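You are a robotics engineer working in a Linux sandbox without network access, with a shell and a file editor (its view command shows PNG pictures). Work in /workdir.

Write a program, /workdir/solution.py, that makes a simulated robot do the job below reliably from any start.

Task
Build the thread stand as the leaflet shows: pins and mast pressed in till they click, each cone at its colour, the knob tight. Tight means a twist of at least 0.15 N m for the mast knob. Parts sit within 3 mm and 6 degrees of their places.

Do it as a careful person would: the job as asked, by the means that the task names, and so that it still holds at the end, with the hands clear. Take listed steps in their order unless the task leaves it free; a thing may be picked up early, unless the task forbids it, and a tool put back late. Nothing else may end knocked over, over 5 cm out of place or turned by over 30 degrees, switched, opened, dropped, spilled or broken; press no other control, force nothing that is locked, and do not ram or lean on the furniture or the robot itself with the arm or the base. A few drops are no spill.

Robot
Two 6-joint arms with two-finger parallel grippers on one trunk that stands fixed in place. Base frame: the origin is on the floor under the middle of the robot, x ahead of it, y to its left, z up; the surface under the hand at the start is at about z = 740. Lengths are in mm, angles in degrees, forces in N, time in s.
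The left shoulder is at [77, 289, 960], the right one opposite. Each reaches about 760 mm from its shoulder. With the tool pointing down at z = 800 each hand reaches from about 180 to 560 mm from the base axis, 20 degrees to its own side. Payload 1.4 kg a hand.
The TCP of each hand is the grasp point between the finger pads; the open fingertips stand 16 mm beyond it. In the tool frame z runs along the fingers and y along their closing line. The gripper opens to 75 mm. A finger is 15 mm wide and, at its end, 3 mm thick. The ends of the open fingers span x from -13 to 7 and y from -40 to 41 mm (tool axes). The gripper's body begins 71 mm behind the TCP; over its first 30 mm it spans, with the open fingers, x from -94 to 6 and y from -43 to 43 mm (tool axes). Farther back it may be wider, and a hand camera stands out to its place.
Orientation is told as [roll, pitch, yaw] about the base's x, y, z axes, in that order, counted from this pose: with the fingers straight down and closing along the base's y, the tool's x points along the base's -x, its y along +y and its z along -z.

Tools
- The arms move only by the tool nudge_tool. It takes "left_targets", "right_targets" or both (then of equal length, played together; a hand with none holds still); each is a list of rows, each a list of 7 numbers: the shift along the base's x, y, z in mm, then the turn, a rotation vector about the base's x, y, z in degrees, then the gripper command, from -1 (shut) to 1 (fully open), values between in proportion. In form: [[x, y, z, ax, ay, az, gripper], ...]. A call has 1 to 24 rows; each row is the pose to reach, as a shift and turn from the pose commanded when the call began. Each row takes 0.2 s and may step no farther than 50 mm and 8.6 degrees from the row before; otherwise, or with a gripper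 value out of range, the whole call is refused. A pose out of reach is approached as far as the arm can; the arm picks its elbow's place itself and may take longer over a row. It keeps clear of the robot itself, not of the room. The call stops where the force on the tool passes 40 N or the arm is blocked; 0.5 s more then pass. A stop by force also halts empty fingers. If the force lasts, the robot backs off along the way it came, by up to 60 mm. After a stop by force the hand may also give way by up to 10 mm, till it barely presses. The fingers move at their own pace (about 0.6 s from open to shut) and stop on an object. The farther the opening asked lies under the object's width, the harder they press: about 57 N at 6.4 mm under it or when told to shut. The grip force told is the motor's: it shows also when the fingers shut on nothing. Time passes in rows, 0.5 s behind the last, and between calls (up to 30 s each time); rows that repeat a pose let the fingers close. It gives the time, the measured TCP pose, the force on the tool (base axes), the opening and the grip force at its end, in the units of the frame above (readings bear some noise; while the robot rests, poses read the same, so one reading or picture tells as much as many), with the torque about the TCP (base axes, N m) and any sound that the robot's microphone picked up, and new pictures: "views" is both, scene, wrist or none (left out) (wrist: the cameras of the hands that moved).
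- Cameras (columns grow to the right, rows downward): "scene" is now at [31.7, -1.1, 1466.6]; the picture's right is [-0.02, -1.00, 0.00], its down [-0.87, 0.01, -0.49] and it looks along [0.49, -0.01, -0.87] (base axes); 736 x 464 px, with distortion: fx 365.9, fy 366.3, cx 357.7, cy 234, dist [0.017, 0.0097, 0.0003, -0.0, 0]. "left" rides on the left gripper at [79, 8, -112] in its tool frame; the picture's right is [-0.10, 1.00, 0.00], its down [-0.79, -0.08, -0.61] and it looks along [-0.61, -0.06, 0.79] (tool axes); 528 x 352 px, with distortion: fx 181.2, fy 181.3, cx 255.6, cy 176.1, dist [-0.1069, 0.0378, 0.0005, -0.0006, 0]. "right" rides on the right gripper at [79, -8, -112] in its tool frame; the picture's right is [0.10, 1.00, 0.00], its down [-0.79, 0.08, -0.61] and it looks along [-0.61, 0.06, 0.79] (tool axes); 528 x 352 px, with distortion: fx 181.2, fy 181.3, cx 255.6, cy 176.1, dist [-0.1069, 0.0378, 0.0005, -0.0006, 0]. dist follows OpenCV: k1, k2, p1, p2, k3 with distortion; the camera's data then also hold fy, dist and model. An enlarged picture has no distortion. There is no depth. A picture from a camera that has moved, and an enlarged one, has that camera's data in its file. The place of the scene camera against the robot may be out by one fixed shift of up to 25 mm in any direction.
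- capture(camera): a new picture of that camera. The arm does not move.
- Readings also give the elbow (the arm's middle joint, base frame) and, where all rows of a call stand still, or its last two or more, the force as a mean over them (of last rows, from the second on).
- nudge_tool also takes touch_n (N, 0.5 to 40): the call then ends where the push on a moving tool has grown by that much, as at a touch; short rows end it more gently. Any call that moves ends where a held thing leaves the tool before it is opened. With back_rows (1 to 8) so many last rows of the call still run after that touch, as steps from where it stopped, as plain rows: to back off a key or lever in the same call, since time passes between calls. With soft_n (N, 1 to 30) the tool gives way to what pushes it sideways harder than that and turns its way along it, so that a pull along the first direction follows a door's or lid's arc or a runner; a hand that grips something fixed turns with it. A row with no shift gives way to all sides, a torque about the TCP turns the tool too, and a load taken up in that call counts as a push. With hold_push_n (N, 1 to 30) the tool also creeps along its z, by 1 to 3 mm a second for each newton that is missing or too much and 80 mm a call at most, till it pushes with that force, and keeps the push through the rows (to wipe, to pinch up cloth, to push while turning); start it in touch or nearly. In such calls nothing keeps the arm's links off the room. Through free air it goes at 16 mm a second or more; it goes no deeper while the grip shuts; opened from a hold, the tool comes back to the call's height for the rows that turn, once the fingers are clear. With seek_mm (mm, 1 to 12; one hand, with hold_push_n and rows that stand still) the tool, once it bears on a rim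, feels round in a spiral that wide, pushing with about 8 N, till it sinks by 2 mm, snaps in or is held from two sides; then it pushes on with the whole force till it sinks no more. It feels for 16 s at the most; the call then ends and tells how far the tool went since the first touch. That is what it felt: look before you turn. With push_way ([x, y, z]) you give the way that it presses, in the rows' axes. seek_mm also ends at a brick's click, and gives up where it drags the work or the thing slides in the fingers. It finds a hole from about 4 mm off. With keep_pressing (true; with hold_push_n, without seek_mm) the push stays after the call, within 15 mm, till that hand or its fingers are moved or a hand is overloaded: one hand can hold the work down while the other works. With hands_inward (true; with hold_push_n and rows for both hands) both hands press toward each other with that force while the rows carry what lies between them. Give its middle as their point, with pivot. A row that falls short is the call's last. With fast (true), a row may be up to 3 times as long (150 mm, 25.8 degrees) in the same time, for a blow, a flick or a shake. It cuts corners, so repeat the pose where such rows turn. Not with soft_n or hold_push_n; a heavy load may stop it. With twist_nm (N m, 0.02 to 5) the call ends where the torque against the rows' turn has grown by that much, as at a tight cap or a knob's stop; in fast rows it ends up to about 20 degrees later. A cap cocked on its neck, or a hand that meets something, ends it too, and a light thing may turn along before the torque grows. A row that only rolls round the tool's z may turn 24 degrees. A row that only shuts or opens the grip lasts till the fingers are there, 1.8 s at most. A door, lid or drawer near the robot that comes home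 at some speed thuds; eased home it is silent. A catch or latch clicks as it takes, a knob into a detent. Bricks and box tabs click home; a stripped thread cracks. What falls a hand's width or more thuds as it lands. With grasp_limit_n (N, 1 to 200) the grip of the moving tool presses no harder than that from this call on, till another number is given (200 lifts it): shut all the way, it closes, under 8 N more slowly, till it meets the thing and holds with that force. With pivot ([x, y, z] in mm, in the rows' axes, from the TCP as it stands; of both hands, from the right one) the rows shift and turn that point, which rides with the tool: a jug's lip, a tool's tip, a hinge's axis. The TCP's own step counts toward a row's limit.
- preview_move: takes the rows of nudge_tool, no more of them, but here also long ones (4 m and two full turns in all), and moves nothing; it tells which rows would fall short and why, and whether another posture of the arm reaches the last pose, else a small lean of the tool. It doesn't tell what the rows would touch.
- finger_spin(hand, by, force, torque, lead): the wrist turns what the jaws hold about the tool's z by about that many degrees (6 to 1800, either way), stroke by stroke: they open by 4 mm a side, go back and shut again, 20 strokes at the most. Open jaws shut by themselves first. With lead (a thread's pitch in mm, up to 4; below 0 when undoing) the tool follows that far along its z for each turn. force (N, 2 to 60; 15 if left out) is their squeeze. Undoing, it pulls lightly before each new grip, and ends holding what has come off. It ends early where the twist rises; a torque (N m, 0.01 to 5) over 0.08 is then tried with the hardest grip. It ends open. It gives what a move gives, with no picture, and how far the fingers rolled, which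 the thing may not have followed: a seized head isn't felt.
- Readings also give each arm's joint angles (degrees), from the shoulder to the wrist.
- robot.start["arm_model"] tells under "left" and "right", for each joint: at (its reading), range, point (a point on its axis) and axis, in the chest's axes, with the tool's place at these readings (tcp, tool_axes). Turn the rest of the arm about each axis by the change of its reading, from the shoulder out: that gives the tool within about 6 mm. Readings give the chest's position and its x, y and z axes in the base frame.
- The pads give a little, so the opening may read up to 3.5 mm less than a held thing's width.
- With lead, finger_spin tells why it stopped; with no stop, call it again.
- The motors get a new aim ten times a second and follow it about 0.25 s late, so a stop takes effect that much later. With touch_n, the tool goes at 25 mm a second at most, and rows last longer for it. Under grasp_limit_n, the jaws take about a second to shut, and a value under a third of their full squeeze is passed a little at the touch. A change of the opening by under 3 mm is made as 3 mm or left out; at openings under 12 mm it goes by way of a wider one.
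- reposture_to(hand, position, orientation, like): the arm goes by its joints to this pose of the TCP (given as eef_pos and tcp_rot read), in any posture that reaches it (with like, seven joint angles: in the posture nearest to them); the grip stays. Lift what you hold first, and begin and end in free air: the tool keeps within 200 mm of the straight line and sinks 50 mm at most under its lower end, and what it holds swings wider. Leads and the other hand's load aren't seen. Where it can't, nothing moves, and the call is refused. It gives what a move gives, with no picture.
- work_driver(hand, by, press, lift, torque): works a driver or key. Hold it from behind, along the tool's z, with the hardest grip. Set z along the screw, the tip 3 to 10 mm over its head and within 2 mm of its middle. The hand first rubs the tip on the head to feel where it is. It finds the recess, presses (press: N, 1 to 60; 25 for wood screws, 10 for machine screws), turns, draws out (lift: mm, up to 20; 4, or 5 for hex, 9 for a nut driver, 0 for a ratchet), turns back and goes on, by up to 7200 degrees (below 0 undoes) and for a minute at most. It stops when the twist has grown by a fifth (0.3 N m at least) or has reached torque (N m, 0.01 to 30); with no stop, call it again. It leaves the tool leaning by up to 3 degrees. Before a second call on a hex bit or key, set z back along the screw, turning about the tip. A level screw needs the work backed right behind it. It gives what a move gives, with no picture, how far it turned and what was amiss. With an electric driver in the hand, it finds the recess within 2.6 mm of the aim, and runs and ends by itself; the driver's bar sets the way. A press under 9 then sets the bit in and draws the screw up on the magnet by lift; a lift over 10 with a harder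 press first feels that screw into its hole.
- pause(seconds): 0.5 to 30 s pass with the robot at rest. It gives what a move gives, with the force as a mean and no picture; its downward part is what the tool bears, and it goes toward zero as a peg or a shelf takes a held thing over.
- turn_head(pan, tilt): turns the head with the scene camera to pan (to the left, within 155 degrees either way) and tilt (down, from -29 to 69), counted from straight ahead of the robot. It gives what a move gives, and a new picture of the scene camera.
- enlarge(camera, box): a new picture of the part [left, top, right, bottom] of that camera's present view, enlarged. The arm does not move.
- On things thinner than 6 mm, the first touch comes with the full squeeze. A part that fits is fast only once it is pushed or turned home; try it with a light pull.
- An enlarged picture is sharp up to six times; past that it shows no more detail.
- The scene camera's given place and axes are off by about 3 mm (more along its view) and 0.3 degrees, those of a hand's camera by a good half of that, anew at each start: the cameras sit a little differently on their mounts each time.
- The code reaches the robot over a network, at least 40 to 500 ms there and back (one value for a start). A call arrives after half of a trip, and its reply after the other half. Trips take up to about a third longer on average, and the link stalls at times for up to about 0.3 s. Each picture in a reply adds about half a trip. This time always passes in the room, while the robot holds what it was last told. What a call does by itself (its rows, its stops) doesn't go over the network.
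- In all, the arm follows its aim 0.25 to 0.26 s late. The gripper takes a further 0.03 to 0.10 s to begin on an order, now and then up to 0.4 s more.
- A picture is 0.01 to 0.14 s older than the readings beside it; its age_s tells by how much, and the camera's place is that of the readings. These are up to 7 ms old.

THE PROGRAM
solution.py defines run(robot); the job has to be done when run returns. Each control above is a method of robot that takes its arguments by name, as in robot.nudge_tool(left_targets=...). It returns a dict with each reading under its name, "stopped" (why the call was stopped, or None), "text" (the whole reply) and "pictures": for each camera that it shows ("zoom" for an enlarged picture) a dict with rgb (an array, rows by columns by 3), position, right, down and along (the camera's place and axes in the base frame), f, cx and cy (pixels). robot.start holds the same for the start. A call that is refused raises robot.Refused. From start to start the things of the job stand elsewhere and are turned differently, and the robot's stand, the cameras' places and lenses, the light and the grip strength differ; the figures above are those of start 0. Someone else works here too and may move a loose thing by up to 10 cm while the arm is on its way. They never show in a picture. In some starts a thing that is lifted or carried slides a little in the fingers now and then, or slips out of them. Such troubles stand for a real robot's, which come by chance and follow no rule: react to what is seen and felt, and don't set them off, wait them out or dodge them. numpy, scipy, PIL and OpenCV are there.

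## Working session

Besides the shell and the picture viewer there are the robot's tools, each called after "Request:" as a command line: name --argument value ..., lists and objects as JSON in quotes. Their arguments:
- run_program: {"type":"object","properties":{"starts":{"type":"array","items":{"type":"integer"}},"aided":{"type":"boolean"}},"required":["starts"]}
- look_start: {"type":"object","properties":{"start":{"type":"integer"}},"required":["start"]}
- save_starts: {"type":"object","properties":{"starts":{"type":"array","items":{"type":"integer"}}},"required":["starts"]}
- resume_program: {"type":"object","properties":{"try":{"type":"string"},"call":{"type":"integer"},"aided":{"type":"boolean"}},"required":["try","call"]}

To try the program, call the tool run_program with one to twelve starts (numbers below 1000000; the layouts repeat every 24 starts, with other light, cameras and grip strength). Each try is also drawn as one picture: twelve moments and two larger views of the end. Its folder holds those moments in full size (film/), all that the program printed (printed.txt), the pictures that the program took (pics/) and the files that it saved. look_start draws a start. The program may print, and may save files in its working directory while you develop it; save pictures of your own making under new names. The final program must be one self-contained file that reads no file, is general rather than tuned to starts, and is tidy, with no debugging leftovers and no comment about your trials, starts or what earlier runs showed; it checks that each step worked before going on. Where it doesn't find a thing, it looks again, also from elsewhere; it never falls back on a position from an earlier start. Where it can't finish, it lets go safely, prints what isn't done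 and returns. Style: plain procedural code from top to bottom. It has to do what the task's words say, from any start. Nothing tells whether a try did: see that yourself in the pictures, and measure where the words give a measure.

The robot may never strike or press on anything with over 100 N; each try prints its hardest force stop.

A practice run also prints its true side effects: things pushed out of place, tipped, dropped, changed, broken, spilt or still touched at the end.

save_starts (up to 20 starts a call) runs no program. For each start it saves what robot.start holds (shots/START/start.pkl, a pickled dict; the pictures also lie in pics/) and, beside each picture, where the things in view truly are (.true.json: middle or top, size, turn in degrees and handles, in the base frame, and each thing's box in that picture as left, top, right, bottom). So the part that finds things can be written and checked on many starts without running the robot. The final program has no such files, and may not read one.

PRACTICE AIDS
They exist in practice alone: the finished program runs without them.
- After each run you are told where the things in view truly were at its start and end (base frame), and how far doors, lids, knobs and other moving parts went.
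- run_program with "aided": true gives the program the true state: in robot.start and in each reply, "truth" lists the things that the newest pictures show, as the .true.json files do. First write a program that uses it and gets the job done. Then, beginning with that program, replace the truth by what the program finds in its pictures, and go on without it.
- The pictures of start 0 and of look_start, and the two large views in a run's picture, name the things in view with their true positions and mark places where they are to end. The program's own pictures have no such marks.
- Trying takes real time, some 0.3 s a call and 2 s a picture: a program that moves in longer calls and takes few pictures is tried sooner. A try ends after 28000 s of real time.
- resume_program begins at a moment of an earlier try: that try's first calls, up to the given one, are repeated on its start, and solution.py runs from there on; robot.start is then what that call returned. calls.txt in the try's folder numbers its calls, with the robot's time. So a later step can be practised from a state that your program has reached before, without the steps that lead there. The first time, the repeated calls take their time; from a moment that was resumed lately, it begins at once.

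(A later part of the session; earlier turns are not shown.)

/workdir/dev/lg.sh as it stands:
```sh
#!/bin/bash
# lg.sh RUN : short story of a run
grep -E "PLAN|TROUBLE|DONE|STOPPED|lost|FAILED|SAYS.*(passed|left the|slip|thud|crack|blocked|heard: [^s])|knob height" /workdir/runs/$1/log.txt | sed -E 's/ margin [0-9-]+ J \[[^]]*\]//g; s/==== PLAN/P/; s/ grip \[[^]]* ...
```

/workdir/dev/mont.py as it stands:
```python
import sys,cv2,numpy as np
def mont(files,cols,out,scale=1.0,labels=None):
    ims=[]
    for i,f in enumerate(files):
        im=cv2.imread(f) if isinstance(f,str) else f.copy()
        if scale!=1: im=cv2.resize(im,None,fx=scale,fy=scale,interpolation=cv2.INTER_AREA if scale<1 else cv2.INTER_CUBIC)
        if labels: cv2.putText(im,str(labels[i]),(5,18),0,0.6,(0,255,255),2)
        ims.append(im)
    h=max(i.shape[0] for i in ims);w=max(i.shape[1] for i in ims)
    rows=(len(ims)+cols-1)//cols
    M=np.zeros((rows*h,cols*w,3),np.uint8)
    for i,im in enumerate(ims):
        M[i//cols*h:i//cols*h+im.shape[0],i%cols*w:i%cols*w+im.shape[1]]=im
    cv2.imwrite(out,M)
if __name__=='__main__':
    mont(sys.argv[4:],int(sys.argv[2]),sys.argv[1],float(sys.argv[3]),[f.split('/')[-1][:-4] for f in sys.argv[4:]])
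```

Request:
run_program --starts '[17,19,20,21,24,26,27,30,31]'

```text
start 17: the program ran to its end; ended at 2186 s after 1031 calls; force stops 0; side effects: none; picture: runs/029_start17/film.png
truly, at the start (base frame, mm): felt disc middle [380.0, 285.0, 761.0], turned -90.0 degrees; cone holder middle [452.0, -380.0, 766.0], turned -48.0 degrees; yellow overlock cone middle [483.0, 300.0, 793.0], turned -87.0 degrees; felt disc middle [380.0, 200.0, 761.0], turned -90.0 degrees; cone holder middle [343.0, -454.0, 751.0], turned -162.0 degrees; green overlock cone middle [622.0, 384.0, 758.0], turned -37.0 degrees; felt disc middle [295.0, 285.0, 761.0], turned -90.0 degrees; cone holder middle [395.0, -344.0, 766.0], turned -82.0 degrees; red overlock cone middle [465.0, 200.0, 793.0], turned -90.0 degrees; felt disc middle [295.0, 200.0, 761.0], turned -90.0 degrees; cone holder middle [263.0, -408.0, 766.0], turned 129.0 degrees; blue overlock cone middle [593.0, 237.0, 793.0], turned 84.0 degrees; thread guide bar middle [320.0, -30.0, 763.0], turned -90.0 degrees; spool pin middle [545.0, -253.0, 792.0], turned -90.0 degrees; spool pin middle [545.0, -298.0, 792.0], turned -90.0 degrees; spool pin middle [545.0, -343.0, 792.0], turned -90.0 degrees
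truly, at the end (base frame, mm): felt disc middle [489.0, 81.0, 771.0], turned -131.0 degrees; cone holder middle [490.0, 81.0, 789.0], turned 3.0 degrees; yellow overlock cone middle [490.0, 79.0, 816.0], turned -132.0 degrees; cone holder middle [491.0, -162.0, 789.0], turned -173.0 degrees; green overlock cone middle [491.0, 10.0, 816.0], turned -68.0 degrees; felt disc middle [490.0, 12.0, 771.0], turned 150.0 degrees; red overlock cone middle [490.0, -92.0, 816.0], turned -167.0 degrees; felt disc middle [490.0, -162.0, 771.0], turned -120.0 degrees; cone holder middle [491.0, -92.0, 789.0], turned -113.0 degrees; blue overlock cone middle [650.0, 63.0, 780.0], turned 81.0 degrees; thread guide bar middle [490.0, -40.0, 921.0], turned -89.0 degrees; spool pin middle [490.0, 81.0, 798.0], turned -47.0 degrees; spool pin middle [490.0, -162.0, 799.0], turned -59.0 degrees; guide mast middle [490.0, -40.0, 846.0], turned -90.0 degrees; mast knob middle [311.0, -146.0, 762.0], turned -13.0 degrees; black work board middle [420.0, -40.0, 758.0], turned -90.0 degrees
cone a cone is not in its place
knob a knob is not in its place
failed: ['cone', 'knob']

start 19: the program ran to its end; ended at 1549 s after 1016 calls; force stops 0; side effects: none; picture: runs/029_start19/film.png
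truly, at the start (base frame, mm): felt disc middle [430.0, 235.0, 761.0], turned -90.0 degrees; cone holder middle [311.0, -130.0, 766.0], turned -48.0 degrees; yellow overlock cone middle [515.0, 235.0, 793.0], turned -90.0 degrees; felt disc middle [430.0, 150.0, 761.0], turned -90.0 degrees; cone holder middle [459.0, -279.0, 766.0], turned 125.0 degrees; green overlock cone middle [731.0, 247.0, 758.0], turned 95.0 degrees; felt disc middle [345.0, 235.0, 761.0], turned -90.0 degrees; cone holder middle [452.0, -458.0, 766.0], turned 118.0 degrees; red overlock cone middle [524.0, 129.0, 793.0], turned 43.0 degrees; felt disc middle [345.0, 150.0, 761.0], turned -90.0 degrees; cone holder middle [617.0, -479.0, 755.0], turned 169.0 degrees; blue overlock cone middle [601.0, 167.0, 793.0], turned -177.0 degrees; thread guide bar middle [370.0, -80.0, 763.0], turned -90.0 degrees; spool pin middle [595.0, -303.0, 792.0], turned -90.0 degrees; spool pin middle [595.0, -348.0, 792.0], turned -90.0 degrees; spool pin middle [595.0, -393.0, 792.0], turned -90.0 degrees
truly, at the end (base frame, mm): felt disc middle [508.0, 172.0, 753.0], turned -67.0 degrees; cone holder middle [540.0, -212.0, 789.0], turned -56.0 degrees; yellow overlock cone middle [540.0, 31.0, 811.0], turned -104.0 degrees; felt disc middle [539.0, -211.0, 771.0], turned -105.0 degrees; cone holder middle [540.0, 32.0, 784.0], turned 122.0 degrees; green overlock cone middle [539.0, -38.0, 816.0], turned 52.0 degrees; felt disc middle [540.0, -142.0, 771.0], turned -180.0 degrees; red overlock cone middle [540.0, -142.0, 816.0], turned 12.0 degrees; felt disc middle [540.0, -38.0, 771.0], turned -96.0 degrees; blue overlock cone middle [539.0, -212.0, 816.0], turned 168.0 degrees; thread guide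 bar middle [433.0, -67.0, 755.0], turned -107.0 degrees; spool pin middle [540.0, 32.0, 798.0], turned -60.0 degrees; guide mast middle [540.0, -90.0, 846.0], turned -91.0 degrees; mast knob middle [412.0, -204.0, 761.0], turned 90.0 degrees
disc a disc is not to be found
bar a bar is out of reach
failed: ['disc', 'bar']

start 20: the program ran to its end; ended at 2357 s after 1423 calls; force stops 0; side effects: none; picture: runs/029_start20/film.png
truly, at the start (base frame, mm): felt disc middle [380.0, 235.0, 761.0], turned -90.0 degrees; cone holder middle [286.0, -453.0, 766.0], turned -98.0 degrees; yellow overlock cone middle [467.0, 244.0, 793.0], turned 145.0 degrees; felt disc middle [380.0, 150.0, 761.0], turned -90.0 degrees; cone holder middle [556.0, -508.0, 751.0], turned -29.0 degrees; green overlock cone middle [563.0, 247.0, 793.0], turned -111.0 degrees; felt disc middle [295.0, 235.0, 761.0], turned -90.0 degrees; cone holder middle [372.0, -502.0, 751.0], turned -178.0 degrees; red overlock cone middle [473.0, 124.0, 793.0], turned -61.0 degrees; felt disc middle [295.0, 150.0, 761.0], turned -90.0 degrees; cone holder middle [371.0, -148.0, 766.0], turned 64.0 degrees; blue overlock cone middle [639.0, 211.0, 782.0], turned -174.0 degrees; thread guide bar middle [320.0, -80.0, 763.0], turned -90.0 degrees; spool pin middle [545.0, -303.0, 792.0], turned -90.0 degrees; spool pin middle [545.0, -348.0, 792.0], turned -90.0 degrees; spool pin middle [545.0, -393.0, 792.0], turned -90.0 degrees
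truly, at the end (base frame, mm): felt disc middle [490.0, 33.0, 771.0], turned -100.0 degrees; yellow overlock cone middle [490.0, 33.0, 816.0], turned 101.0 degrees; felt disc middle [490.0, -212.0, 771.0], turned -121.0 degrees; green overlock cone middle [489.0, -38.0, 816.0], turned -158.0 degrees; felt disc middle [490.0, -38.0, 771.0], turned -75.0 degrees; cone holder middle [372.0, -502.0, 751.0], turned -178.0 degrees; red overlock cone middle [490.0, -142.0, 816.0], turned -106.0 degrees; felt disc middle [490.0, -143.0, 771.0], turned -119.0 degrees; cone holder middle [490.0, 32.0, 789.0], turned -7.0 degrees; blue overlock cone middle [652.0, 70.0, 786.0], turned -171.0 degrees; thread guide bar middle [490.0, -90.0, 921.0], turned 89.0 degrees; spool pin middle [490.0, 32.0, 798.0], turned -45.0 degrees; spool pin middle [489.0, -212.0, 799.0], turned -56.0 degrees; guide mast middle [490.0, -90.0, 846.0], turned -90.0 degrees; mast knob middle [490.0, -90.0, 935.0], turned -16.0 degrees; yellow t-shirt middle [517.0, -696.0, 766.0], its own corners (two of the hem, then the upper outer ends) [[535.0, -704.0, 741.0], [501.0, -646.0, 741.0], [479.0, -609.0, 745.0], [583.0, -769.0, 741.0]], the middle of its top edge [516.0, -581.0, 741.0], 24% lying open
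holder a holder is out of reach
cone a cone is not in its place
failed: ['holder', 'cone']

start 21: the program ran to its end; ended at 1629 s after 958 calls; force stops 1, the hardest at 40 N; side effects: stand bar is still touched; picture: runs/029_start21/film.png
truly, at the start (base frame, mm): felt disc middle [430.0, 235.0, 761.0], turned -90.0 degrees; cone holder middle [542.0, -516.0, 751.0], turned 2.0 degrees; yellow overlock cone middle [512.0, 256.0, 793.0], turned -149.0 degrees; felt disc middle [430.0, 150.0, 761.0], turned -90.0 degrees; cone holder middle [424.0, -206.0, 766.0], turned -96.0 degrees; green overlock cone middle [675.0, 239.0, 782.0], turned 118.0 degrees; felt disc middle [345.0, 235.0, 761.0], turned -90.0 degrees; cone holder middle [275.0, -413.0, 755.0], turned 43.0 degrees; red overlock cone middle [540.0, 163.0, 793.0], turned 59.0 degrees; felt disc middle [345.0, 150.0, 761.0], turned -90.0 degrees; cone holder middle [424.0, -301.0, 766.0], turned -35.0 degrees; blue overlock cone middle [619.0, 63.0, 793.0], turned -18.0 degrees; thread guide bar middle [370.0, -80.0, 763.0], turned -90.0 degrees; spool pin middle [595.0, -303.0, 792.0], turned -90.0 degrees; spool pin middle [595.0, -348.0, 792.0], turned -90.0 degrees; spool pin middle [595.0, -393.0, 792.0], turned -90.0 degrees
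truly, at the end (base frame, mm): felt disc middle [441.0, -194.0, 774.0], turned -143.0 degrees; yellow overlock cone middle [514.0, -34.0, 827.0], turned 130.0 degrees; felt disc middle [415.0, -260.0, 776.0], turned -133.0 degrees; cone holder middle [481.0, -99.0, 795.0], turned -67.0 degrees; green overlock cone middle [488.0, -102.0, 825.0], turned 69.0 degrees; felt disc middle [479.0, -97.0, 778.0], turned -63.0 degrees; cone holder middle [443.0, -195.0, 792.0], turned 92.0 degrees; red overlock cone middle [449.0, -195.0, 822.0], turned -132.0 degrees; felt disc middle [506.0, -33.0, 780.0], turned -71.0 degrees; blue overlock cone middle [425.0, -256.0, 829.0], turned -116.0 degrees; thread guide bar middle [467.0, -153.0, 928.0], turned -108.0 degrees; spool pin middle [508.0, -34.0, 806.0], turned -66.0 degrees; guide mast middle [463.0, -150.0, 850.0], turned -112.0 degrees; mast knob middle [408.0, -186.0, 786.0], turned 84.0 degrees; thread stand base middle [450.0, -142.0, 765.0], turned -112.0 degrees; black work board middle [470.0, -90.0, 758.0], turned -90.0 degrees
cone a cone is not to be found
knob the left hand was stopped on its way: stopped in row 8 (left hand): the force on the tool passed its limit at 40 N (the readings are from after the stop); the commanded pose is now the measured one
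failed: ['cone', 'knob']

start 24: the program ran to its end; ended at 2069 s after 1160 calls; force stops 0; side effects: none; picture: runs/029_start24/film.png
truly, at the start (base frame, mm): felt disc middle [380.0, 335.0, 761.0], turned -90.0 degrees; cone holder middle [385.0, -202.0, 766.0], turned 66.0 degrees; yellow overlock cone middle [458.0, 329.0, 793.0], turned -73.0 degrees; felt disc middle [380.0, 250.0, 761.0], turned -90.0 degrees; cone holder middle [391.0, -382.0, 755.0], turned -22.0 degrees; green overlock cone middle [640.0, 340.0, 782.0], turned 162.0 degrees; felt disc middle [295.0, 335.0, 761.0], turned -90.0 degrees; cone holder middle [299.0, -211.0, 766.0], turned -110.0 degrees; red overlock cone middle [456.0, 225.0, 793.0], turned 18.0 degrees; felt disc middle [295.0, 250.0, 761.0], turned -90.0 degrees; cone holder middle [248.0, -213.0, 766.0], turned 172.0 degrees; blue overlock cone middle [640.0, 258.0, 782.0], turned 178.0 degrees; thread guide bar middle [320.0, 20.0, 763.0], turned -90.0 degrees; spool pin middle [545.0, -203.0, 792.0], turned -90.0 degrees; spool pin middle [545.0, -248.0, 792.0], turned -90.0 degrees; spool pin middle [545.0, -293.0, 792.0], turned -90.0 degrees
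truly, at the end (base frame, mm): felt disc middle [491.0, 132.0, 771.0], turned -93.0 degrees; cone holder middle [490.0, 132.0, 789.0], turned 129.0 degrees; yellow overlock cone middle [489.0, 132.0, 816.0], turned -128.0 degrees; felt disc middle [491.0, -42.0, 771.0], turned -119.0 degrees; green overlock cone middle [490.0, 61.0, 816.0], turned 132.0 degrees; felt disc middle [491.0, 62.0, 771.0], turned 180.0 degrees; cone holder middle [490.0, -42.0, 789.0], turned -128.0 degrees; red overlock cone middle [490.0, -41.0, 816.0], turned -16.0 degrees; felt disc middle [490.0, -111.0, 771.0], turned -135.0 degrees; cone holder middle [490.0, -112.0, 789.0], turned 83.0 degrees; blue overlock cone middle [491.0, -113.0, 816.0], turned 173.0 degrees; thread guide bar middle [490.0, 10.0, 921.0], turned -88.0 degrees; spool pin middle [490.0, -112.0, 798.0], turned -91.0 degrees; guide mast middle [490.0, 10.0, 846.0], turned -90.0 degrees; mast knob middle [490.0, 10.0, 935.0], turned -117.0 degrees; yellow t-shirt middle [517.0, -596.0, 766.0], its own corners (two of the hem, then the upper outer ends) [[535.0, -604.0, 741.0], [501.0, -546.0, 741.0], [479.0, -509.0, 745.0], [583.0, -669.0, 741.0]], the middle of its top edge [516.0, -481.0, 741.0], 24% lying open
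failed: []

start 26: the program ran to its end; ended at 1152 s after 675 calls; force stops 0; side effects: none; picture: runs/029_start26/film.png
truly, at the start (base frame, mm): felt disc middle [430.0, 335.0, 761.0], turned -90.0 degrees; cone holder middle [303.0, -101.0, 766.0], turned 72.0 degrees; yellow overlock cone middle [547.0, 345.0, 793.0], turned 107.0 degrees; felt disc middle [430.0, 250.0, 761.0], turned -90.0 degrees; cone holder middle [281.0, -167.0, 755.0], turned -118.0 degrees; green overlock cone middle [687.0, 298.0, 782.0], turned -157.0 degrees; felt disc middle [345.0, 335.0, 761.0], turned -90.0 degrees; cone holder middle [429.0, -350.0, 766.0], turned 169.0 degrees; red overlock cone middle [515.0, 250.0, 793.0], turned -90.0 degrees; felt disc middle [345.0, 250.0, 761.0], turned -90.0 degrees; cone holder middle [305.0, -233.0, 766.0], turned 69.0 degrees; blue overlock cone middle [577.0, 269.0, 793.0], turned 86.0 degrees; thread guide bar middle [370.0, 20.0, 763.0], turned -90.0 degrees; spool pin middle [595.0, -203.0, 792.0], turned -90.0 degrees; spool pin middle [595.0, -248.0, 792.0], turned -90.0 degrees; spool pin middle [595.0, -293.0, 792.0], turned -90.0 degrees
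truly, at the end (base frame, mm): felt disc middle [541.0, 62.0, 771.0], turned -151.0 degrees; cone holder middle [540.0, 132.0, 789.0], turned 136.0 degrees; yellow overlock cone middle [540.0, 133.0, 816.0], turned 77.0 degrees; felt disc middle [540.0, -42.0, 771.0], turned -127.0 degrees; cone holder middle [541.0, -42.0, 789.0], turned 37.0 degrees; green overlock cone middle [540.0, 63.0, 816.0], turned -142.0 degrees; felt disc middle [541.0, 132.0, 771.0], turned -98.0 degrees; cone holder middle [541.0, 63.0, 789.0], turned -176.0 degrees; red overlock cone middle [541.0, -42.0, 816.0], turned -120.0 degrees; felt disc middle [541.0, -112.0, 771.0], turned -140.0 degrees; cone holder middle [540.0, -112.0, 789.0], turned 100.0 degrees; blue overlock cone middle [541.0, -112.0, 816.0], turned 83.0 degrees; thread guide bar middle [367.0, 10.0, 763.0], turned -90.0 degrees; spool pin middle [540.0, -112.0, 798.0], turned -75.0 degrees; guide mast middle [540.0, 10.0, 846.0], turned -90.0 degrees; mast knob middle [409.0, -145.0, 761.0], turned 55.0 degrees
bar a bar is out of reach
failed: ['bar']

start 27: the program ran to its end; ended at 1664 s after 1018 calls; force stops 0; side effects: none; picture: runs/029_start27/film.png
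truly, at the start (base frame, mm): felt disc middle [380.0, 185.0, 761.0], turned -90.0 degrees; cone holder middle [393.0, -115.0, 766.0], turned -88.0 degrees; yellow overlock cone middle [499.0, 223.0, 793.0], turned 18.0 degrees; felt disc middle [380.0, 100.0, 761.0], turned -90.0 degrees; cone holder middle [408.0, -415.0, 766.0], turned 42.0 degrees; green overlock cone middle [649.0, 192.0, 782.0], turned 159.0 degrees; felt disc middle [295.0, 185.0, 761.0], turned -90.0 degrees; cone holder middle [248.0, -485.0, 766.0], turned -117.0 degrees; red overlock cone middle [472.0, 72.0, 793.0], turned 94.0 degrees; felt disc middle [295.0, 100.0, 761.0], turned -90.0 degrees; cone holder middle [282.0, -185.0, 766.0], turned -65.0 degrees; blue overlock cone middle [542.0, 125.0, 793.0], turned -104.0 degrees; thread guide bar middle [320.0, -130.0, 763.0], turned -90.0 degrees; spool pin middle [545.0, -353.0, 792.0], turned -90.0 degrees; spool pin middle [545.0, -398.0, 792.0], turned -90.0 degrees; spool pin middle [545.0, -443.0, 792.0], turned -90.0 degrees
truly, at the end (base frame, mm): felt disc middle [490.0, -88.0, 771.0], turned -121.0 degrees; cone holder middle [489.0, -88.0, 789.0], turned -84.0 degrees; yellow overlock cone middle [490.0, -17.0, 816.0], turned 8.0 degrees; felt disc middle [490.0, -261.0, 771.0], turned -75.0 degrees; cone holder middle [489.0, -18.0, 789.0], turned 92.0 degrees; green overlock cone middle [489.0, -88.0, 816.0], turned -172.0 degrees; felt disc middle [490.0, -17.0, 771.0], turned -78.0 degrees; cone holder middle [489.0, -192.0, 789.0], turned 21.0 degrees; red overlock cone middle [488.0, -193.0, 816.0], turned 66.0 degrees; felt disc middle [490.0, -193.0, 771.0], turned -104.0 degrees; cone holder middle [489.0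, -262.0, 789.0], turned -70.0 degrees; blue overlock cone middle [489.0, -262.0, 816.0], turned -135.0 degrees; thread guide bar middle [490.0, -140.0, 921.0], turned -90.0 degrees; spool pin middle [490.0, -18.0, 798.0], turned -45.0 degrees; guide mast middle [490.0, -140.0, 846.0], turned -90.0 degrees; mast knob middle [490.0, -140.0, 935.0], turned -107.0 degrees
failed: []

start 30: the program ran to its end; ended at 1332 s after 891 calls; force stops 1, the hardest at 50 N; side effects: none; picture: runs/029_start30/film.png
truly, at the start (base frame, mm): felt disc middle [380.0, 185.0, 761.0], turned -90.0 degrees; cone holder middle [404.0, -169.0, 766.0], turned 131.0 degrees; yellow overlock cone middle [465.0, 185.0, 793.0], turned -90.0 degrees; felt disc middle [380.0, 100.0, 761.0], turned -90.0 degrees; cone holder middle [299.0, -299.0, 766.0], turned 35.0 degrees; green overlock cone middle [570.0, 208.0, 793.0], turned -90.0 degrees; felt disc middle [295.0, 185.0, 761.0], turned -90.0 degrees; cone holder middle [403.0, -410.0, 766.0], turned -136.0 degrees; red overlock cone middle [465.0, 100.0, 793.0], turned -90.0 degrees; felt disc middle [295.0, 100.0, 761.0], turned -90.0 degrees; cone holder middle [220.0, -149.0, 751.0], turned -99.0 degrees; blue overlock cone middle [550.0, 100.0, 793.0], turned -90.0 degrees; thread guide bar middle [320.0, -130.0, 763.0], turned -90.0 degrees; spool pin middle [545.0, -353.0, 792.0], turned -90.0 degrees; spool pin middle [545.0, -398.0, 792.0], turned -90.0 degrees; spool pin middle [545.0, -443.0, 792.0], turned -90.0 degrees
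truly, at the end (base frame, mm): felt disc middle [489.0, -88.0, 771.0], turned -105.0 degrees; cone holder middle [489.0, -192.0, 789.0], turned 128.0 degrees; yellow overlock cone middle [491.0, -16.0, 816.0], turned -120.0 degrees; felt disc middle [490.0, -17.0, 771.0], turned -120.0 degrees; cone holder middle [490.0, -88.0, 789.0], turned 10.0 degrees; green overlock cone middle [490.0, -87.0, 816.0], turned -156.0 degrees; felt disc middle [490.0, -191.0, 771.0], turned -103.0 degrees; cone holder middle [490.0, -18.0, 789.0], turned -85.0 degrees; red overlock cone middle [490.0, -192.0, 816.0], turned -75.0 degrees; felt disc middle [490.0, -261.0, 771.0], turned -103.0 degrees; cone holder middle [490.0, -262.0, 789.0], turned -44.0 degrees; blue overlock cone middle [490.0, -263.0, 816.0], turned -120.0 degrees; thread guide bar middle [-105.0, -164.0, 50.0], turned -16.0 degrees; spool pin middle [490.0, -18.0, 798.0], turned -45.0 degrees; guide mast middle [490.0, -140.0, 846.0], turned -90.0 degrees; mast knob middle [344.0, -406.0, 761.0], turned -100.0 degrees
bar a bar is not to be found
failed: ['bar']

start 31: the program ran to its end; ended at 2372 s after 1338 calls; force stops 0; side effects: none; picture: runs/029_start31/film.png
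truly, at the start (base frame, mm): felt disc middle [480.0, 285.0, 761.0], turned -90.0 degrees; cone holder middle [566.0, -452.0, 751.0], turned 159.0 degrees; yellow overlock cone middle [576.0, 307.0, 793.0], turned 28.0 degrees; felt disc middle [480.0, 200.0, 761.0], turned -90.0 degrees; cone holder middle [359.0, -183.0, 766.0], turned 118.0 degrees; green overlock cone middle [674.0, 306.0, 793.0], turned 58.0 degrees; felt disc middle [395.0, 285.0, 761.0], turned -90.0 degrees; cone holder middle [465.0, -5.0, 766.0], turned -71.0 degrees; red overlock cone middle [556.0, 219.0, 793.0], turned -91.0 degrees; felt disc middle [395.0, 200.0, 761.0], turned -90.0 degrees; cone holder middle [327.0, -251.0, 755.0], turned 26.0 degrees; blue overlock cone middle [666.0, 203.0, 793.0], turned 10.0 degrees; thread guide bar middle [420.0, -30.0, 763.0], turned -90.0 degrees; spool pin middle [645.0, -253.0, 792.0], turned -90.0 degrees; spool pin middle [645.0, -298.0, 792.0], turned -90.0 degrees; spool pin middle [645.0, -343.0, 792.0], turned -90.0 degrees
truly, at the end (base frame, mm): felt disc middle [590.0, 13.0, 771.0], turned -89.0 degrees; cone holder middle [591.0, -162.0, 789.0], turned 52.0 degrees; yellow overlock cone middle [590.0, 83.0, 816.0], turned -7.0 degrees; felt disc middle [591.0, -92.0, 771.0], turned -117.0 degrees; cone holder middle [590.0, 12.0, 789.0], turned -177.0 degrees; green overlock cone middle [589.0, 13.0, 816.0], turned 58.0 degrees; felt disc middle [590.0, 82.0, 771.0], turned -119.0 degrees; cone holder middle [590.0, 82.0, 789.0], turned -98.0 degrees; red overlock cone middle [714.0, -100.0, 758.0], turned 0.0 degrees; felt disc middle [590.0, -161.0, 771.0], turned -119.0 degrees; cone holder middle [590.0, -91.0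, 789.0], turned 22.0 degrees; blue overlock cone middle [693.0, 2.0, 769.0], turned 34.0 degrees; thread guide bar middle [590.0, -40.0, 921.0], turned -90.0 degrees; spool pin middle [590.0, 82.0, 798.0], turned -45.0 degrees; spool pin middle [590.0, -92.0, 799.0], turned -60.0 degrees; spool pin middle [590.0, -162.0, 798.0], turned -61.0 degrees
cone a cone is out of reach
failed: ['cone']
```

```bash
cd /workdir/dev; for s in 17 19 20; do echo "=== $s"; ./lg.sh 029_start$s 150 | awk '/TEST DROP/{p=1} p' | grep -v 'DONE\|TROUBLE test drop' | grep -v -E 'P (pin|disc|holder) .* up to .*last' | head -70; done
```

```text
=== 17
[268 462s] TROUBLE TEST DROP disc [-44.4 259.2 118.9]
[275 476s] locate FAILED
[326 566s] lost yellow 0.95 0.03
[334 578s] locate FAILED
[393 685s] locate FAILED
[418 729s] P holder right 9.71 from [-148. -398. -16.] LYING to [ -0. -122. 5.] last tilt 38 > tilt 60
[432 758s] None | heard: thud
[432 760s] TROUBLE TEST DROP holder [ -3.1 -119. 116. ]
[438 768s] P holder right 22.52 from [ -22. -242. -4.] LYING to [-99. 44. -4.] VIA tilt 8 > tilt 8
[465 824s] P holder right 12.76 from [-99. 43. -5.] LYING to [ -0. -122. 5.] last tilt 46 > tilt 52
[498 878s] P blue left 8.62 from [114. 281. -29.] up to [ -0. -122. 5.] last tilt 45 > tilt 45
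[507 903s] None | heard: thud
[507 907s] TROUBLE TEST DROP cone [ 87.4 21.8 118.8]
[522 945s] P red left 7.78 from [-24. 241. -18.] up to [ -0. -52. 5.] last tilt 37 > tilt 38
[531 976s] TROUBLE TEST DROP cone [ 19.7 6. 121.4]
[537 987s] P yellow left 6.89 from [-65. 310. -18.] up to [ 0. 122. 5.] last tilt 23 > tilt 23
[566 1058s] P green left 18.05 from [105. 390. -5.] LYING to [-158. -179. 6.] VIA tilt 40 > tilt 40
[568 1090s] locate FAILED
[592 1138s] P green right 8.66 from [-158. -176. 6.] LYING to [ 0. 52. 5.] last tilt 35 > tilt 60
[618 1206s] P red right 22.43 from [ 56. 145. 6.] LYING to [ -0. -52. 5.] last tilt 36 > tilt 75
[647 1274s] P blue left 41.53 from [201. 110. -0.] LYING to [-90. 193. 6.] VIA tilt 40 > tilt 20
[657 1304s] TROUBLE the hand met something on its way down to the cone
[662 1315s] lost leaflet 0.97 0.21
[670 1335s] P blue left 37.69 from [211. 105. -5.] LYING to [-125. -246. 6.] VIA tilt 40 > tilt 31
[679 1362s] TROUBLE the hand met something on its way down to the cone
[691 1392s] P blue left 35.51 from [211. 94. -5.] LYING to [-125. -246. 6.] VIA tilt 45 > tilt 38
[695 1406s] TROUBLE the cone is not where it was
[707 1437s] P blue left 42.93 from [212. 100. -5.] LYING to [-125. -246. 6.] VIA tilt 46 > tilt 38
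[710 1452s] locate FAILED
[711 1452s] TROUBLE the cone is not where it was
[723 1482s] P blue left 46.75 from [210. 99. -5.] LYING to [-125. -246. 6.] VIA tilt 43 > tilt 45
[726 1497s] locate FAILED
[727 1497s] TROUBLE the cone is not where it was
[739 1529s] P blue left 48.05 from [211. 98. -5.] LYING to [-90. 193. 6.] VIA tilt 40 > tilt 28
[742 1543s] locate FAILED
[746 1550s] TROUBLE the hand met something on its way down to the cone
[758 1580s] P blue left 47.23 from [208. 97. -5.] LYING to [-125. -246. 6.] VIA tilt 43 > tilt 45
[761 1595s] locate FAILED
[762 1595s] TROUBLE the cone is not where it was
[774 1627s] P blue left 50.83 from [208. 98. -5.] LYING to [-125. -246. 6.] VIA tilt 43 > tilt 45
[777 1642s] locate FAILED
[778 1642s] TROUBLE the cone is not where it was
[790 1675s] P blue left 53.77 from [208. 97. -5.] LYING to [-90. 193. 6.] VIA tilt 40 > tilt 28
[793 1690s] locate FAILED
[797 1696s] TROUBLE the hand met something on its way down to the cone
[809 1727s] P blue left 56.86 from [209. 97. -5.] LYING to [-90. 193. 6.] VIA tilt 41 > tilt 28
[812 1742s] locate FAILED
[813 1742s] TROUBLE the cone is not where it was
[825 1775s] P blue left 61.29 from [212. 97. -5.] LYING to [-90. 193. 6.] VIA tilt 41 > tilt 28
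[828 1790s] locate FAILED
[829 1790s] TROUBLE the cone is not where it was
[831 1795s] STOPPED a cone is not in its place
[835 1803s] P mast right 7.35 from [-191. -310. -18.] up to [ 0. 0. -12.] last tilt 23 > tilt 23
[875 1868s] P bar right 10.93 from [-170. 11. -10.] up to [ 0. 0. 148.] last tilt 35 > tilt 35
[913 1927s] P knob right 9.91 from [-213. -117. -18.] up to [ 0. 0. 162.] last tilt 30 > tilt 30
[931 1962s] TROUBLE TEST DROP knob [-208.2 -113.6 141.5]
[937 1973s] P knob right 14.18 from [-171. -110. -6.] LYING to [ 0. 0. 162.] last tilt 15 > tilt 75
[942 1989s] TROUBLE the knob is not where it was
[955 2021s] P knob left 9.76 from [-179. -104. -11.] up to [ 0. 0. 162.] last tilt 34 > tilt 38
[959 2030s] TROUBLE the knob is not where it was
[971 2057s] P knob right 11.8 from [-179. -104. -12.] up to [ 0. 0. 162.] last tilt 39 > tilt 38
[975 2066s] TROUBLE the knob is not where it was
[987 2091s] P knob left 11.96 from [-179. -105. -13.] up to [ 0. 0. 162.] last tilt 51 > tilt 52
[991 2100s] TROUBLE the knob is not where it was
[1003 2127s] P knob right 13.68 from [-179. -104. -12.] up to [ 0. 0. 162.] last tilt 23 > tilt 23
[1006 2133s] TROUBLE the knob is not where it was
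[1017 2156s] P knob left 14.02 from [-179. -105. -18.] up to [ 0. 0. 162.] last tilt 30 > tilt 30
[1021 2165s] TROUBLE the knob is not where it was
[1031 2184s] STOPPED a knob is not in its place
=== 19
[184 266s] TROUBLE TEST DROP disc [-49.4 60.7 103. ]
[264 401s] TROUBLE TEST DROP disc [ -5.3 170.9 116.6]
[320 484s] P disc left 30.04 from [-28. 244. -13.] up to [-208. 179. -18.] VIA tilt 23 > tilt 5
[324 493s] TROUBLE the disc is not where it was
[381 571s] P disc left 34.31 from [-27. 244. -14.] up to [-208. 179. -18.] VIA tilt 19 > tilt 0
[385 580s] TROUBLE the disc is not where it was
[403 612s] TROUBLE the disc is not where it was
[492 727s] STOPPED a disc is not to be found
[535 788s] None | heard: thud
[535 790s] TROUBLE TEST DROP holder [ -28.2 -300.9 146.3]
[551 815s] None | heard: thud
[551 818s] TROUBLE TEST DROP holder [-89.8 24. 124. ]
[559 834s] locate FAILED
[569 846s] None | heard: thud
[569 850s] TROUBLE TEST DROP holder [ 72. -129.1 85.6]
[577 865s] locate FAILED
[628 941s] P holder right 18.82 from [-134. -4. -5.] LYING to [-208. -185. -4.] VIA tilt 8 > tilt 8
[652 977s] P holder right 10.18 from [-210. -185. -5.] LYING to [ 0. -122. 5.] last tilt 38 > tilt 60
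[683 1017s] P red right 7.93 from [-16. 219. -18.] up to [ 0. -52. 5.] last tilt 45 > tilt 45
[712 1069s] lost disc 0.54 0.15
[712 1069s] P yellow left 7.17 from [-25. 325. -18.] up to [ -0. 122. 5.] last tilt 38 > tilt 38
[739 1111s] P yellow left 7.57 from [ -3. 122. 5.] up to [ -0. 122. 5.] last tilt 38 > tilt 38
[770 1160s] P yellow left 7.74 from [ -3. 121. 5.] up to [ -0. 122. 5.] last tilt 38 > tilt 38
[803 1211s] P yellow left 7.62 from [ -3. 122. 5.] up to [ -0. 122. 5.] last tilt 38 > tilt 38
[836 1263s] P blue right 15.21 from [ 61. 258. -18.] up to [ 0. -122. 5.] last tilt 60 > tilt 60
[839 1274s] locate FAILED
[868 1316s] P green left 24.57 from [146. 335. -5.] LYING to [-196. -195. 6.] VIA tilt 47 > tilt 49
[871 1329s] locate FAILED
[882 1345s] None | heard: thud
[883 1351s] TROUBLE TEST DROP cone [-196. -196.9 167.1]
[890 1365s] P green right 11.25 from [-161. -259. 6.] LYING to [-0. 52. 5.] last tilt 20 > tilt 75
[927 1414s] P mast right 7.28 from [-189. -311. -18.] up to [ 0. 0. -12.] last tilt 30 > tilt 30
[984 1480s] P bar right 14.01 from [-170. 10. -10.] up to [ 0. 0. 148.] last tilt 35 > tilt 35
[998 1503s] None | heard: thud
[998 1507s] TROUBLE TEST DROP bar [-135.7 19.9 218.3]
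[1016 1548s] STOPPED a bar is out of reach
=== 20
[338 454s] TROUBLE TEST DROP holder [ 0.5 121.8 92.9]
[351 481s] P holder left 28.06 from [-20. 131. 14.] LYING to [-120. 82. -4.] VIA tilt 31 > tilt 17
[355 491s] TROUBLE the holder is not where it was
[360 499s] P holder left 11.08 from [-11. 78. 12.] LYING to [ -1. 122. 5.] last tilt 20 > tilt 60
[397 556s] locate FAILED
[406 574s] None | heard: thud
[406 575s] TROUBLE TEST DROP holder [ 2.2 56.9 177.1]
[420 607s] P holder right 20.9 from [-30. -4. 13.] LYING to [-0. 52. 5.] last tilt 46 > tilt 52
[453 661s] P holder right 23.31 from [ 72. -403. -16.] LYING to [-120. 82. -4.] VIA tilt 14 > tilt 1
[455 668s] locate FAILED
[465 681s] None | heard: thud
[465 684s] TROUBLE TEST DROP holder [ 75.1 -245.7 145.4]
[470 690s] P holder right 27.93 from [ 141. -325. -16.] LYING to [-120. 82. -4.] VIA tilt 31 > tilt 8
[472 699s] locate FAILED
[498 742s] P holder left 12.22 from [-122. 84. -5.] LYING to [ 0. -52. 5.] last tilt 38 > tilt 60
[504 754s] TROUBLE the hand met something on its way down to the holder
[509 761s] P holder left 16.17 from [-122. 84. -5.] LYING to [ 0. -52. 5.] last tilt 38 > tilt 60
[515 773s] TROUBLE the hand met something on its way down to the holder
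[520 781s] P holder left 20.09 from [-122. 84. -5.] LYING to [ 0. -52. 5.] last tilt 38 > tilt 60
[527 797s] TROUBLE the hand met something on its way down to the holder
[532 805s] P holder left 21.72 from [-122. 84. -5.] LYING to [ 0. -52. 5.] last tilt 38 > tilt 60
[573 880s] P holder left 39.06 from [194. 163. -10.] LYING to [-98. 95. -4.] VIA tilt 44 > tilt 23
[576 892s] locate FAILED
[577 892s] TROUBLE the holder is not where it was
[606 950s] STOPPED a holder is out of reach
[611 950s] P red left 7.99 from [ 40. 243. -18.] up to [ 0. -52. 5.] last tilt 45 > tilt 45
[637 994s] P red right 7.23 from [ 2. -50. 5.] up to [ 0. -52. 5.] last tilt 22 > tilt 23
[665 1034s] P green left 7.26 from [ 71. 338. -18.] up to [-0. 52. 5.] last tilt 30 > tilt 30
[677 1054s] None | heard: thud
[677 1057s] TROUBLE TEST DROP cone [ 42.9 131.8 117.5]
[683 1067s] P yellow left 6.97 from [-25. 334. -18.] up to [ -1. 122. 5.] last tilt 30 > tilt 30
[693 1086s] TROUBLE TEST DROP cone [ -3.7 277.3 117. ]
[698 1093s] P green left 8.78 from [ 64. 221. -18.] up to [-0. 52. 5.] last tilt 45 > tilt 45
[728 1137s] P yellow left 8.77 from [-10. 334. -18.] up to [ -1. 122. 5.] last tilt 23 > tilt 23
[757 1178s] P blue left 13.83 from [148. 302. -29.] up to [ 1. -122. 5.] last tilt 53 > tilt 52
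[760 1185s] locate FAILED
[768 1195s] None | heard: thud
[768 1198s] TROUBLE TEST DROP cone [125.9 81.1 144.5]
[781 1225s] P blue left 14.71 from [161. 164. -25.] up to [ 1. -122. 5.] last tilt 58 > tilt 68
[784 1234s] locate FAILED
[785 1234s] TROUBLE the cone is not where it was
[797 1262s] P blue left 16.79 from [161. 165. -25.] up to [ 1. -122. 5.] last tilt 58 > tilt 68
[800 1273s] locate FAILED
[801 1273s] TROUBLE the cone is not where it was
[807 1284s] P blue left 18.26 from [218. 156. -5.] LYING to [-209. 179. -18.] VIA tilt 43 > tilt 52
[811 1297s] TROUBLE the cone is not where it was
[824 1325s] P blue left 18.68 from [161. 164. -25.] up to [ 1. -122. 5.] last tilt 66 > tilt 75
[827 1336s] locate FAILED
[836 1350s] locate FAILED
[839 1352s] locate FAILED
[846 1362s] locate FAILED
[849 1364s] locate FAILED
[854 1373s] locate FAILED
[855 1373s] TROUBLE the cone does not go into its place
[857 1378s] locate FAILED
[860 1380s] locate FAILED
[877 1410s] P blue left 19.57 from [158. 161. -26.] up to [-113. 95. -18.] VIA tilt 43 > tilt 52
[880 1425s] locate FAILED
[881 1425s] TROUBLE the cone is not where it was
[898 1456s] P blue left 21.86 from [165. 161. -29.] up to [ 1. -122. 5.] last tilt 46 > tilt 52
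[901 1470s] locate FAILED
[902 1470s] TROUBLE the cone is not where it was
[919 1502s] P blue right 22.57 from [164. 161. -29.] up to [ 1. -122. 5.] last tilt 66 > tilt 68
[922 1519s] locate FAILED
[923 1519s] TROUBLE the cone is not where it was
[935 1546s] P blue right 22.27 from [159. 161. -26.] up to [ 1. -122. 5.] last tilt 63 > tilt 68
[938 1563s] locate FAILED
[939 1563s] TROUBLE the cone is not where it was
[951 1591s] P blue left 20.73 from [210. 138. -5.] LYING to [-209. 179. -18.] VIA tilt 43 > tilt 52
[955 1606s] TROUBLE the cone is not where it was
```

```bash
cd /workdir/dev; for s in 21 26 30 31; do echo "=== $s"; ./lg.sh 029_start$s 140 | awk '/TEST DROP/{p=1} p' | grep -v 'DONE\|TROUBLE test drop\|locate FAILED\|heard: thud' | grep -v -E 'P (pin|disc|holder|mast) .* up to .*last' | sed 's/ tilt / /g' | head -48; done
```

```text
=== 21
[188 291s] TROUBLE TEST DROP disc [-78.3 115.2 105.2]
[264 427s] TROUBLE TEST DROP disc [-69. 187.9 104.9]
[369 591s] TROUBLE the holder is not where it was
[383 620s] TROUBLE TEST DROP holder [-52.8 25.5 139.7]
[418 676s] P holder right 18.19 from [ -80. -106. -4.] LYING to [ 0. -52. 5.] last 55 > 45
[453 734s] P holder right 20.07 from [ 2. -411. -16.] LYING to [-211. -192. -4.] VIA 22 > 22
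[480 778s] P holder right 10.17 from [-216. -192. -5.] LYING to [ 0. -122. 5.] last 38 > 60
[511 820s] P blue right 9.1 from [ 79. 153. -18.] up to [ 0. -122. 5.] last 52 > 52
[545 877s] P red left 8.53 from [ 0. 254. -18.] up to [ 0. -52. 5.] last 53 > 52
[558 904s] TROUBLE TEST DROP cone [ -1.5 -50.3 92.4]
[565 916s] P green left 8.0 from [135. 330. -29.] up to [-0. 52. 5.] last 45 > 45
[593 972s] P red right 20.33 from [51. 32. 6.] LYING to [-214. -192. 6.] VIA 42 > 32
[617 1019s] P red right 10.35 from [-215. -186. 6.] LYING to [ 0. -52. 5.] last 28 > 68
[652 1077s] P yellow left 7.15 from [-28. 346. -18.] up to [ -0. 122. 5.] last 30 > 30
[663 1096s] TROUBLE TEST DROP cone [-12.6 325.7 115. ]
[668 1104s] P yellow left 8.77 from [-12. 346. -18.] up to [ -0. 122. 5.] last 45 > 45
[704 1176s] P yellow left 9.21 from [ 6. 119. 0.] up to [ -0. 122. 5.] last 38 > 38
[834 1432s] STOPPED a cone is not to be found
[873 1490s] P bar right 13.02 from [-170. 10. -10.] up to [ 0. 0. 148.] last 35 > 35
[907 1535s] P knob right 10.56 from [-152. -271. -18.] up to [ 0. 0. 162.] last 30 > 30
[922 1562s] TROUBLE TEST DROP knob [ -0.8 4.4 186.7]
[928 1571s] P knob right 26.82 from [-26. -85. 0.] up to [ 0. 0. 162.] last 38 > 38
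[946 1601s] TROUBLE TEST DROP knob [-70.7 -76.8 186.6]
[950 1608s] lost yellow 0.61 0.0
[951 1608s] P knob left 12.03 from [ -78. -111. -18.] up to [ 0. 0. 162.] last 45 > 45
[955 1622s] TROUBLE the knob is not where it was
[958 1626s] stopped in row 8 (left hand): the force on the tool passed its limit at 40 N (the readings are from after the stop); the command
[958 1629s] STOPPED the left hand was stopped on its way: stopped in row 8 (left hand): the force on the tool passed its limit at 40 N (the 
=== 26
[265 445s] TROUBLE TEST DROP disc [-63.9 234.4 124.5]
[388 651s] TROUBLE TEST DROP holder [-18.2 -68.5 101.9]
[425 723s] P holder right 18.45 from [-78. -91. -5.] LYING to [ 0. -122. 5.] last 55 > 45
[460 776s] P red left 7.55 from [-25. 240. -18.] up to [ 0. -52. 5.] last 37 > 38
[484 825s] P yellow left 6.97 from [ 7. 335. -18.] up to [ -0. 122. 5.] last 30 > 30
[506 865s] P green left 8.64 from [147. 289. -29.] up to [-0. 52. 5.] last 45 > 45
[533 912s] P blue left 10.78 from [ 37. 260. -18.] up to [ 0. -122. 5.] last 52 > 52
[543 934s] TROUBLE TEST DROP cone [ -1.6 -119.5 92.7]
[550 946s] P blue right 16.99 from [ 57. -79. 6.] LYING to [ 0. -122. 5.] last 25 > 75
[643 1077s] P bar right 14.01 from [-170. 10. -10.] up to [ 0. 0. 148.] last 50 > 50
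[653 1100s] TROUBLE TEST DROP bar [-184.4 -18.8 164.8]
[675 1152s] STOPPED a bar is out of reach
=== 30
[209 272s] TROUBLE TEST DROP disc [-24.8 92.2 106.2]
[382 535s] TROUBLE TEST DROP holder [-58.9 -10.6 101.5]
[444 624s] P holder right 20.95 from [-255. -11. -16.] LYING to [-112. 63. -4.] VIA 14 > 14
[453 645s] TROUBLE TEST DROP holder [-179.5 19.3 114.6]
[496 702s] P blue right 8.38 from [ 61. 241. -18.] up to [ 0. -122. 5.] last 45 > 45
[525 751s] P red right 7.71 from [-25. 240. -18.] up to [ 0. -52. 5.] last 30 > 30
[558 804s] P green left 7.39 from [ 81. 349. -18.] up to [-0. 52. 5.] last 38 > 38
[569 828s] TROUBLE TEST DROP cone [-4.9 52.6 92.6]
[582 856s] P yellow left 7.05 from [-25. 326. -18.] up to [ -0. 122. 5.] last 30 > 30
[606 897s] P green left 21.37 from [153. 55. -5.] LYING to [-0. 52. 5.] last 57 > 45
[721 1042s] P bar right 10.84 from [-168. 10. -10.] up to [ 0. 0. 148.] last 20 > 20
[734 1068s] TROUBLE TEST DROP bar [-167.3 2.6 170.4]
[739 1074s] P bar right 13.52 from [-152. -9. -18.] up to [ 0. 0. 148.] last 25 > 25
[769 1112s] TROUBLE the bar does not go into its place
[771 1118s] stopped in row 2 (right hand): the force on the tool passed its limit at 50 N (the readings are from after the stop); the comman
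[786 1148s] P bar right 10.5 from [-240. -7. -18.] up to [ 0. 0. 148.] last 25 > 25
[796 1163s] stopped in row 6 (right hand): the held thing left the tool; the commanded pose is now the measured one | stops so far: 1, the h
[796 1165s] TROUBLE the right hand was stopped on its way: stopped in row 6 (right hand): the held thing left the tool; the commanded pose i
[891 1332s] STOPPED a bar is not to be found
=== 31
[540 932s] TROUBLE TEST DROP cone [ 0.1 -50.6 93.6]
[547 944s] P green left 7.71 from [ 86. 346. -18.] up to [ 0. 52. 5.] last 45 > 45
[578 1004s] P yellow left 7.25 from [-12. 347. -18.] up to [ 1. 122. 5.] last 38 > 38
[589 1026s] TROUBLE TEST DROP cone [ 0.3 324.5 116.7]
[594 1035s] P blue left 10.88 from [ 78. 243. -18.] up to [ -1. -122. 5.] last 60 > 60
[604 1058s] TROUBLE TEST DROP cone [ 73.1 27.1 107.1]
[611 1070s] P yellow left 9.24 from [ 3. 349. -18.] up to [ 1. 122. 5.] last 30 > 30
[685 1219s] STOPPED a cone is out of reach
[719 1270s] P bar right 24.19 from [-170. 11. -10.] up to [ 0. 0. 148.] last 31 > 31
[730 1293s] TROUBLE TEST DROP bar [-218.2 -18.4 145.1]
[736 1304s] P bar left 23.8 from [-171. 9. -10.] up to [ 0. 0. 148.] last 38 > 38
[780 1371s] P knob right 10.58 from [-135. -243. -18.] up to [ 0. 0. 162.] last 45 > 45
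[794 1398s] TROUBLE TEST DROP knob [ -7.7 -62.8 186.4]
[800 1408s] P knob right 12.72 from [ -37. -146. 0.] up to [ 0. 0. 162.] last 52 > 52
[814 1435s] TROUBLE TEST DROP knob [-60.7 -33.8 188.2]
[819 1444s] P knob right 23.02 from [-108. -91. 1.] LYING to [-201. 29. -6.] VIA 38 > 52
[836 1473s] stopped in row 5 (right hand): the held thing left the tool; the commanded pose is now the measured one | 
[836 1475s] TROUBLE the right hand was stopped on its way: stopped in row 5 (right hand): the held thing left the tool; the commanded pose i
[841 1482s] P knob right 26.98 from [-114. -105. 1.] LYING to [-201. 29. -6.] VIA 37 > 52
[870 1535s] P knob left 10.99 from [-199. 28. -6.] LYING to [ 0. 0. 162.] last 30 > 60
[1337 2371s] knob height 1.08 0.55
```

```bash
cd /workdir/dev; for s in 24 27; do echo "=== $s"; ./lg.sh 029_start$s 140 | awk '/TEST DROP/{p=1} p' | grep -v 'DONE\|TROUBLE test drop\|locate FAILED\|heard: thud' | grep -v -E 'P (pin|disc|holder|mast) .* up to .*last' | sed 's/ tilt / /g' | head -40; done; ./lg.sh 029_start20 140 | grep -A12 'P knob' | head -20; cd ../runs; python3 ../dev/mont.py /tmp/a.png 2 0.55 029_start17/$(ls 029_start17 | grep survey.jpg | tail -1) 029_start19/$(ls 029_start19 | grep survey.jpg | tail -1) 029_start20/$(ls 029_start20 | grep survey.jpg | tail -1) 029_start26/$(ls 029_start26 | grep survey.jpg | tail -1) 029_start31/$(ls 029_start31 | grep survey.jpg | tail -1) 029_start21/$(ls 029_start21 | grep survey.jpg | tail -1)
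```

```text
=== 24
[222 358s] TROUBLE TEST DROP disc [-29.7 236.5 125.2]
[453 731s] P blue left 7.65 from [150. 249. -29.] up to [ 0. -122. 5.] last 37 > 38
[467 763s] TROUBLE TEST DROP cone [119.5 66.1 116.2]
[473 773s] P red left 7.11 from [-34. 216. -18.] up to [ 0. -52. 5.] last 30 > 30
[485 799s] TROUBLE TEST DROP cone [-26.9 210.6 84.1]
[490 806s] P green left 7.06 from [149. 331. -29.] up to [-0. 52. 5.] last 30 > 30
[518 857s] P yellow left 7.02 from [-33. 320. -18.] up to [ -0. 122. 5.] last 30 > 30
[528 879s] TROUBLE TEST DROP cone [ -3.5 124.3 90.9]
[533 887s] P red left 8.8 from [-34. 215. -17.] up to [ 0. -52. 5.] last 45 > 45
[559 935s] P yellow left 9.94 from [ 33. 189. 6.] LYING to [ -0. 122. 5.] last 35 > 60
[588 987s] P blue left 12.14 from [166. 155. -28.] up to [ 0. -122. 5.] last 39 > 52
[592 996s] TROUBLE the cone is not where it was
[645 1100s] P blue left 14.54 from [166. 155. -27.] up to [ 0. -122. 5.] last 46 > 60
[649 1112s] TROUBLE the cone is not where it was
[704 1220s] P blue left 16.06 from [166. 155. -27.] up to [ 0. -122. 5.] last 54 > 68
[717 1250s] TROUBLE the cone lies badly in the fingers
[733 1278s] P blue right 11.32 from [-184. -212. 6.] LYING to [ 0. -122. 5.] last 20 > 75
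[806 1379s] P bar left 10.63 from [-170. 9. -10.] up to [ 0. 0. 148.] last 35 > 35
[818 1406s] TROUBLE TEST DROP bar [ 3.2 -1. 187.9]
[824 1416s] P bar left 19.42 from [-85. 0. -18.] up to [ 0. 0. 148.] last 15 > 15
[860 1469s] P knob left 12.82 from [-196. -275. -18.] up to [ 0. 0. 162.] last 38 > 38
[874 1499s] TROUBLE TEST DROP knob [-139. -236.8 183.2]
[880 1512s] P knob right 24.42 from [-150. -274. 1.] LYING to [-201. -21. -6.] VIA 37 > 52
[890 1535s] TROUBLE TEST DROP knob [-214.1 -212.7 119.9]
[895 1544s] P knob right 27.59 from [-162. -203. 1.] LYING to [-201. -21. -6.] VIA 38 > 52
[920 1586s] P knob right 11.81 from [-204. -24. -6.] LYING to [ 0. 0. 162.] last 15 > 75
[1159 2068s] knob height 1.08 0.41
=== 27
[474 729s] TROUBLE TEST DROP cone [116.9 205.5 112.1]
[480 739s] P yellow left 7.08 from [ 10. 364. -18.] up to [ 0. 122. 5.] last 30 > 30
[489 760s] TROUBLE TEST DROP cone [ 19.2 181.7 121.1]
[495 770s] P blue right 10.1 from [ 52. 265. -17.] up to [ -0. -122. 5.] last 53 > 52
[526 824s] P yellow left 10.43 from [ 1. 244. 6.] LYING to [ 0. 122. 5.] last 43 > 52
[556 884s] P green left 24.32 from [187. 300. -5.] LYING to [-112. 78. 6.] VIA 49 > 47
[582 937s] P green right 12.44 from [-120. 78. 6.] LYING to [ 0. 52. 5.] last 28 > 68
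[592 956s] stopped in row 1 (right hand): the held thing left the tool; the commanded pose is now the measured one | 
[592 957s] TROUBLE the right hand was stopped on its way: stopped in row 1 (right hand): the held thing left the tool; the commanded pose is
[597 965s] P green right 13.02 from [-119. 74. 6.] LYING to [ 0. 52. 5.] last 35 > 60
[642 1035s] TROUBLE the right hand was stopped on its way: stopped in row 11 (right hand): the held thing left the tool; the commanded pose 
[646 1041s] lost knob 1.0 0.46
[647 1041s] P mirror right 20.59 from [-164. -229. -13.] LYING to [ 0. 0. -12.] last 23 > 68
[733 1145s] P bar right 10.29 from [-170. 10. -10.] up to [ 0. 0. 148.] last 20 > 20
[768 1192s] P knob right 9.11 from [-142. -271. -18.] up to [ 0. 0. 162.] last 23 > 23
[778 1210s] TROUBLE TEST DROP knob [ -75.1 -179.3 186.5]
[783 1217s] P knob right 11.44 from [-140. -232. -18.] up to [ 0. 0. 162.] last 15 > 15
[793 1233s] TROUBLE TEST DROP knob [-137.7 -231.6 140. ]
[798 1239s] P knob right 12.13 from [-115. -237. -18.] up to [ 0. 0. 162.] last 37 > 38
[1017 1663s] knob height 1.08 0.35
[1082 1812s] P knob right 9.16 from [ -68. -190. -18.] up to [ 0. 0. 162.] last tilt 30 > tilt 30
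[1093 1828s] TROUBLE TEST DROP knob [-108.1 -190.2 116. ]
[1093 1828s] TROUBLE test drop
[1098 1834s] P knob right 11.54 from [ -66. -190. -18.] up to [ 0. 0. 162.] last tilt 45 > tilt 45
[1107 1846s] None | heard: thud
[1107 1848s] TROUBLE TEST DROP knob [ -94.5 -155. 197.3]
[1107 1848s] TROUBLE test drop
[1112 1855s] P knob right 22.57 from [ -85. -181. 1.] LYING to [-201. 86. -6.] VIA tilt 37 > tilt 52
[1138 1893s] P knob left 10.8 from [-204. 81. -6.] LYING to [ 0. 0. 162.] last tilt 37 > tilt 52
[1203 1962s] DONE knob [ 0.6 -0.4 0. ]
[1422 2357s] knob height 1.08 0.25
```

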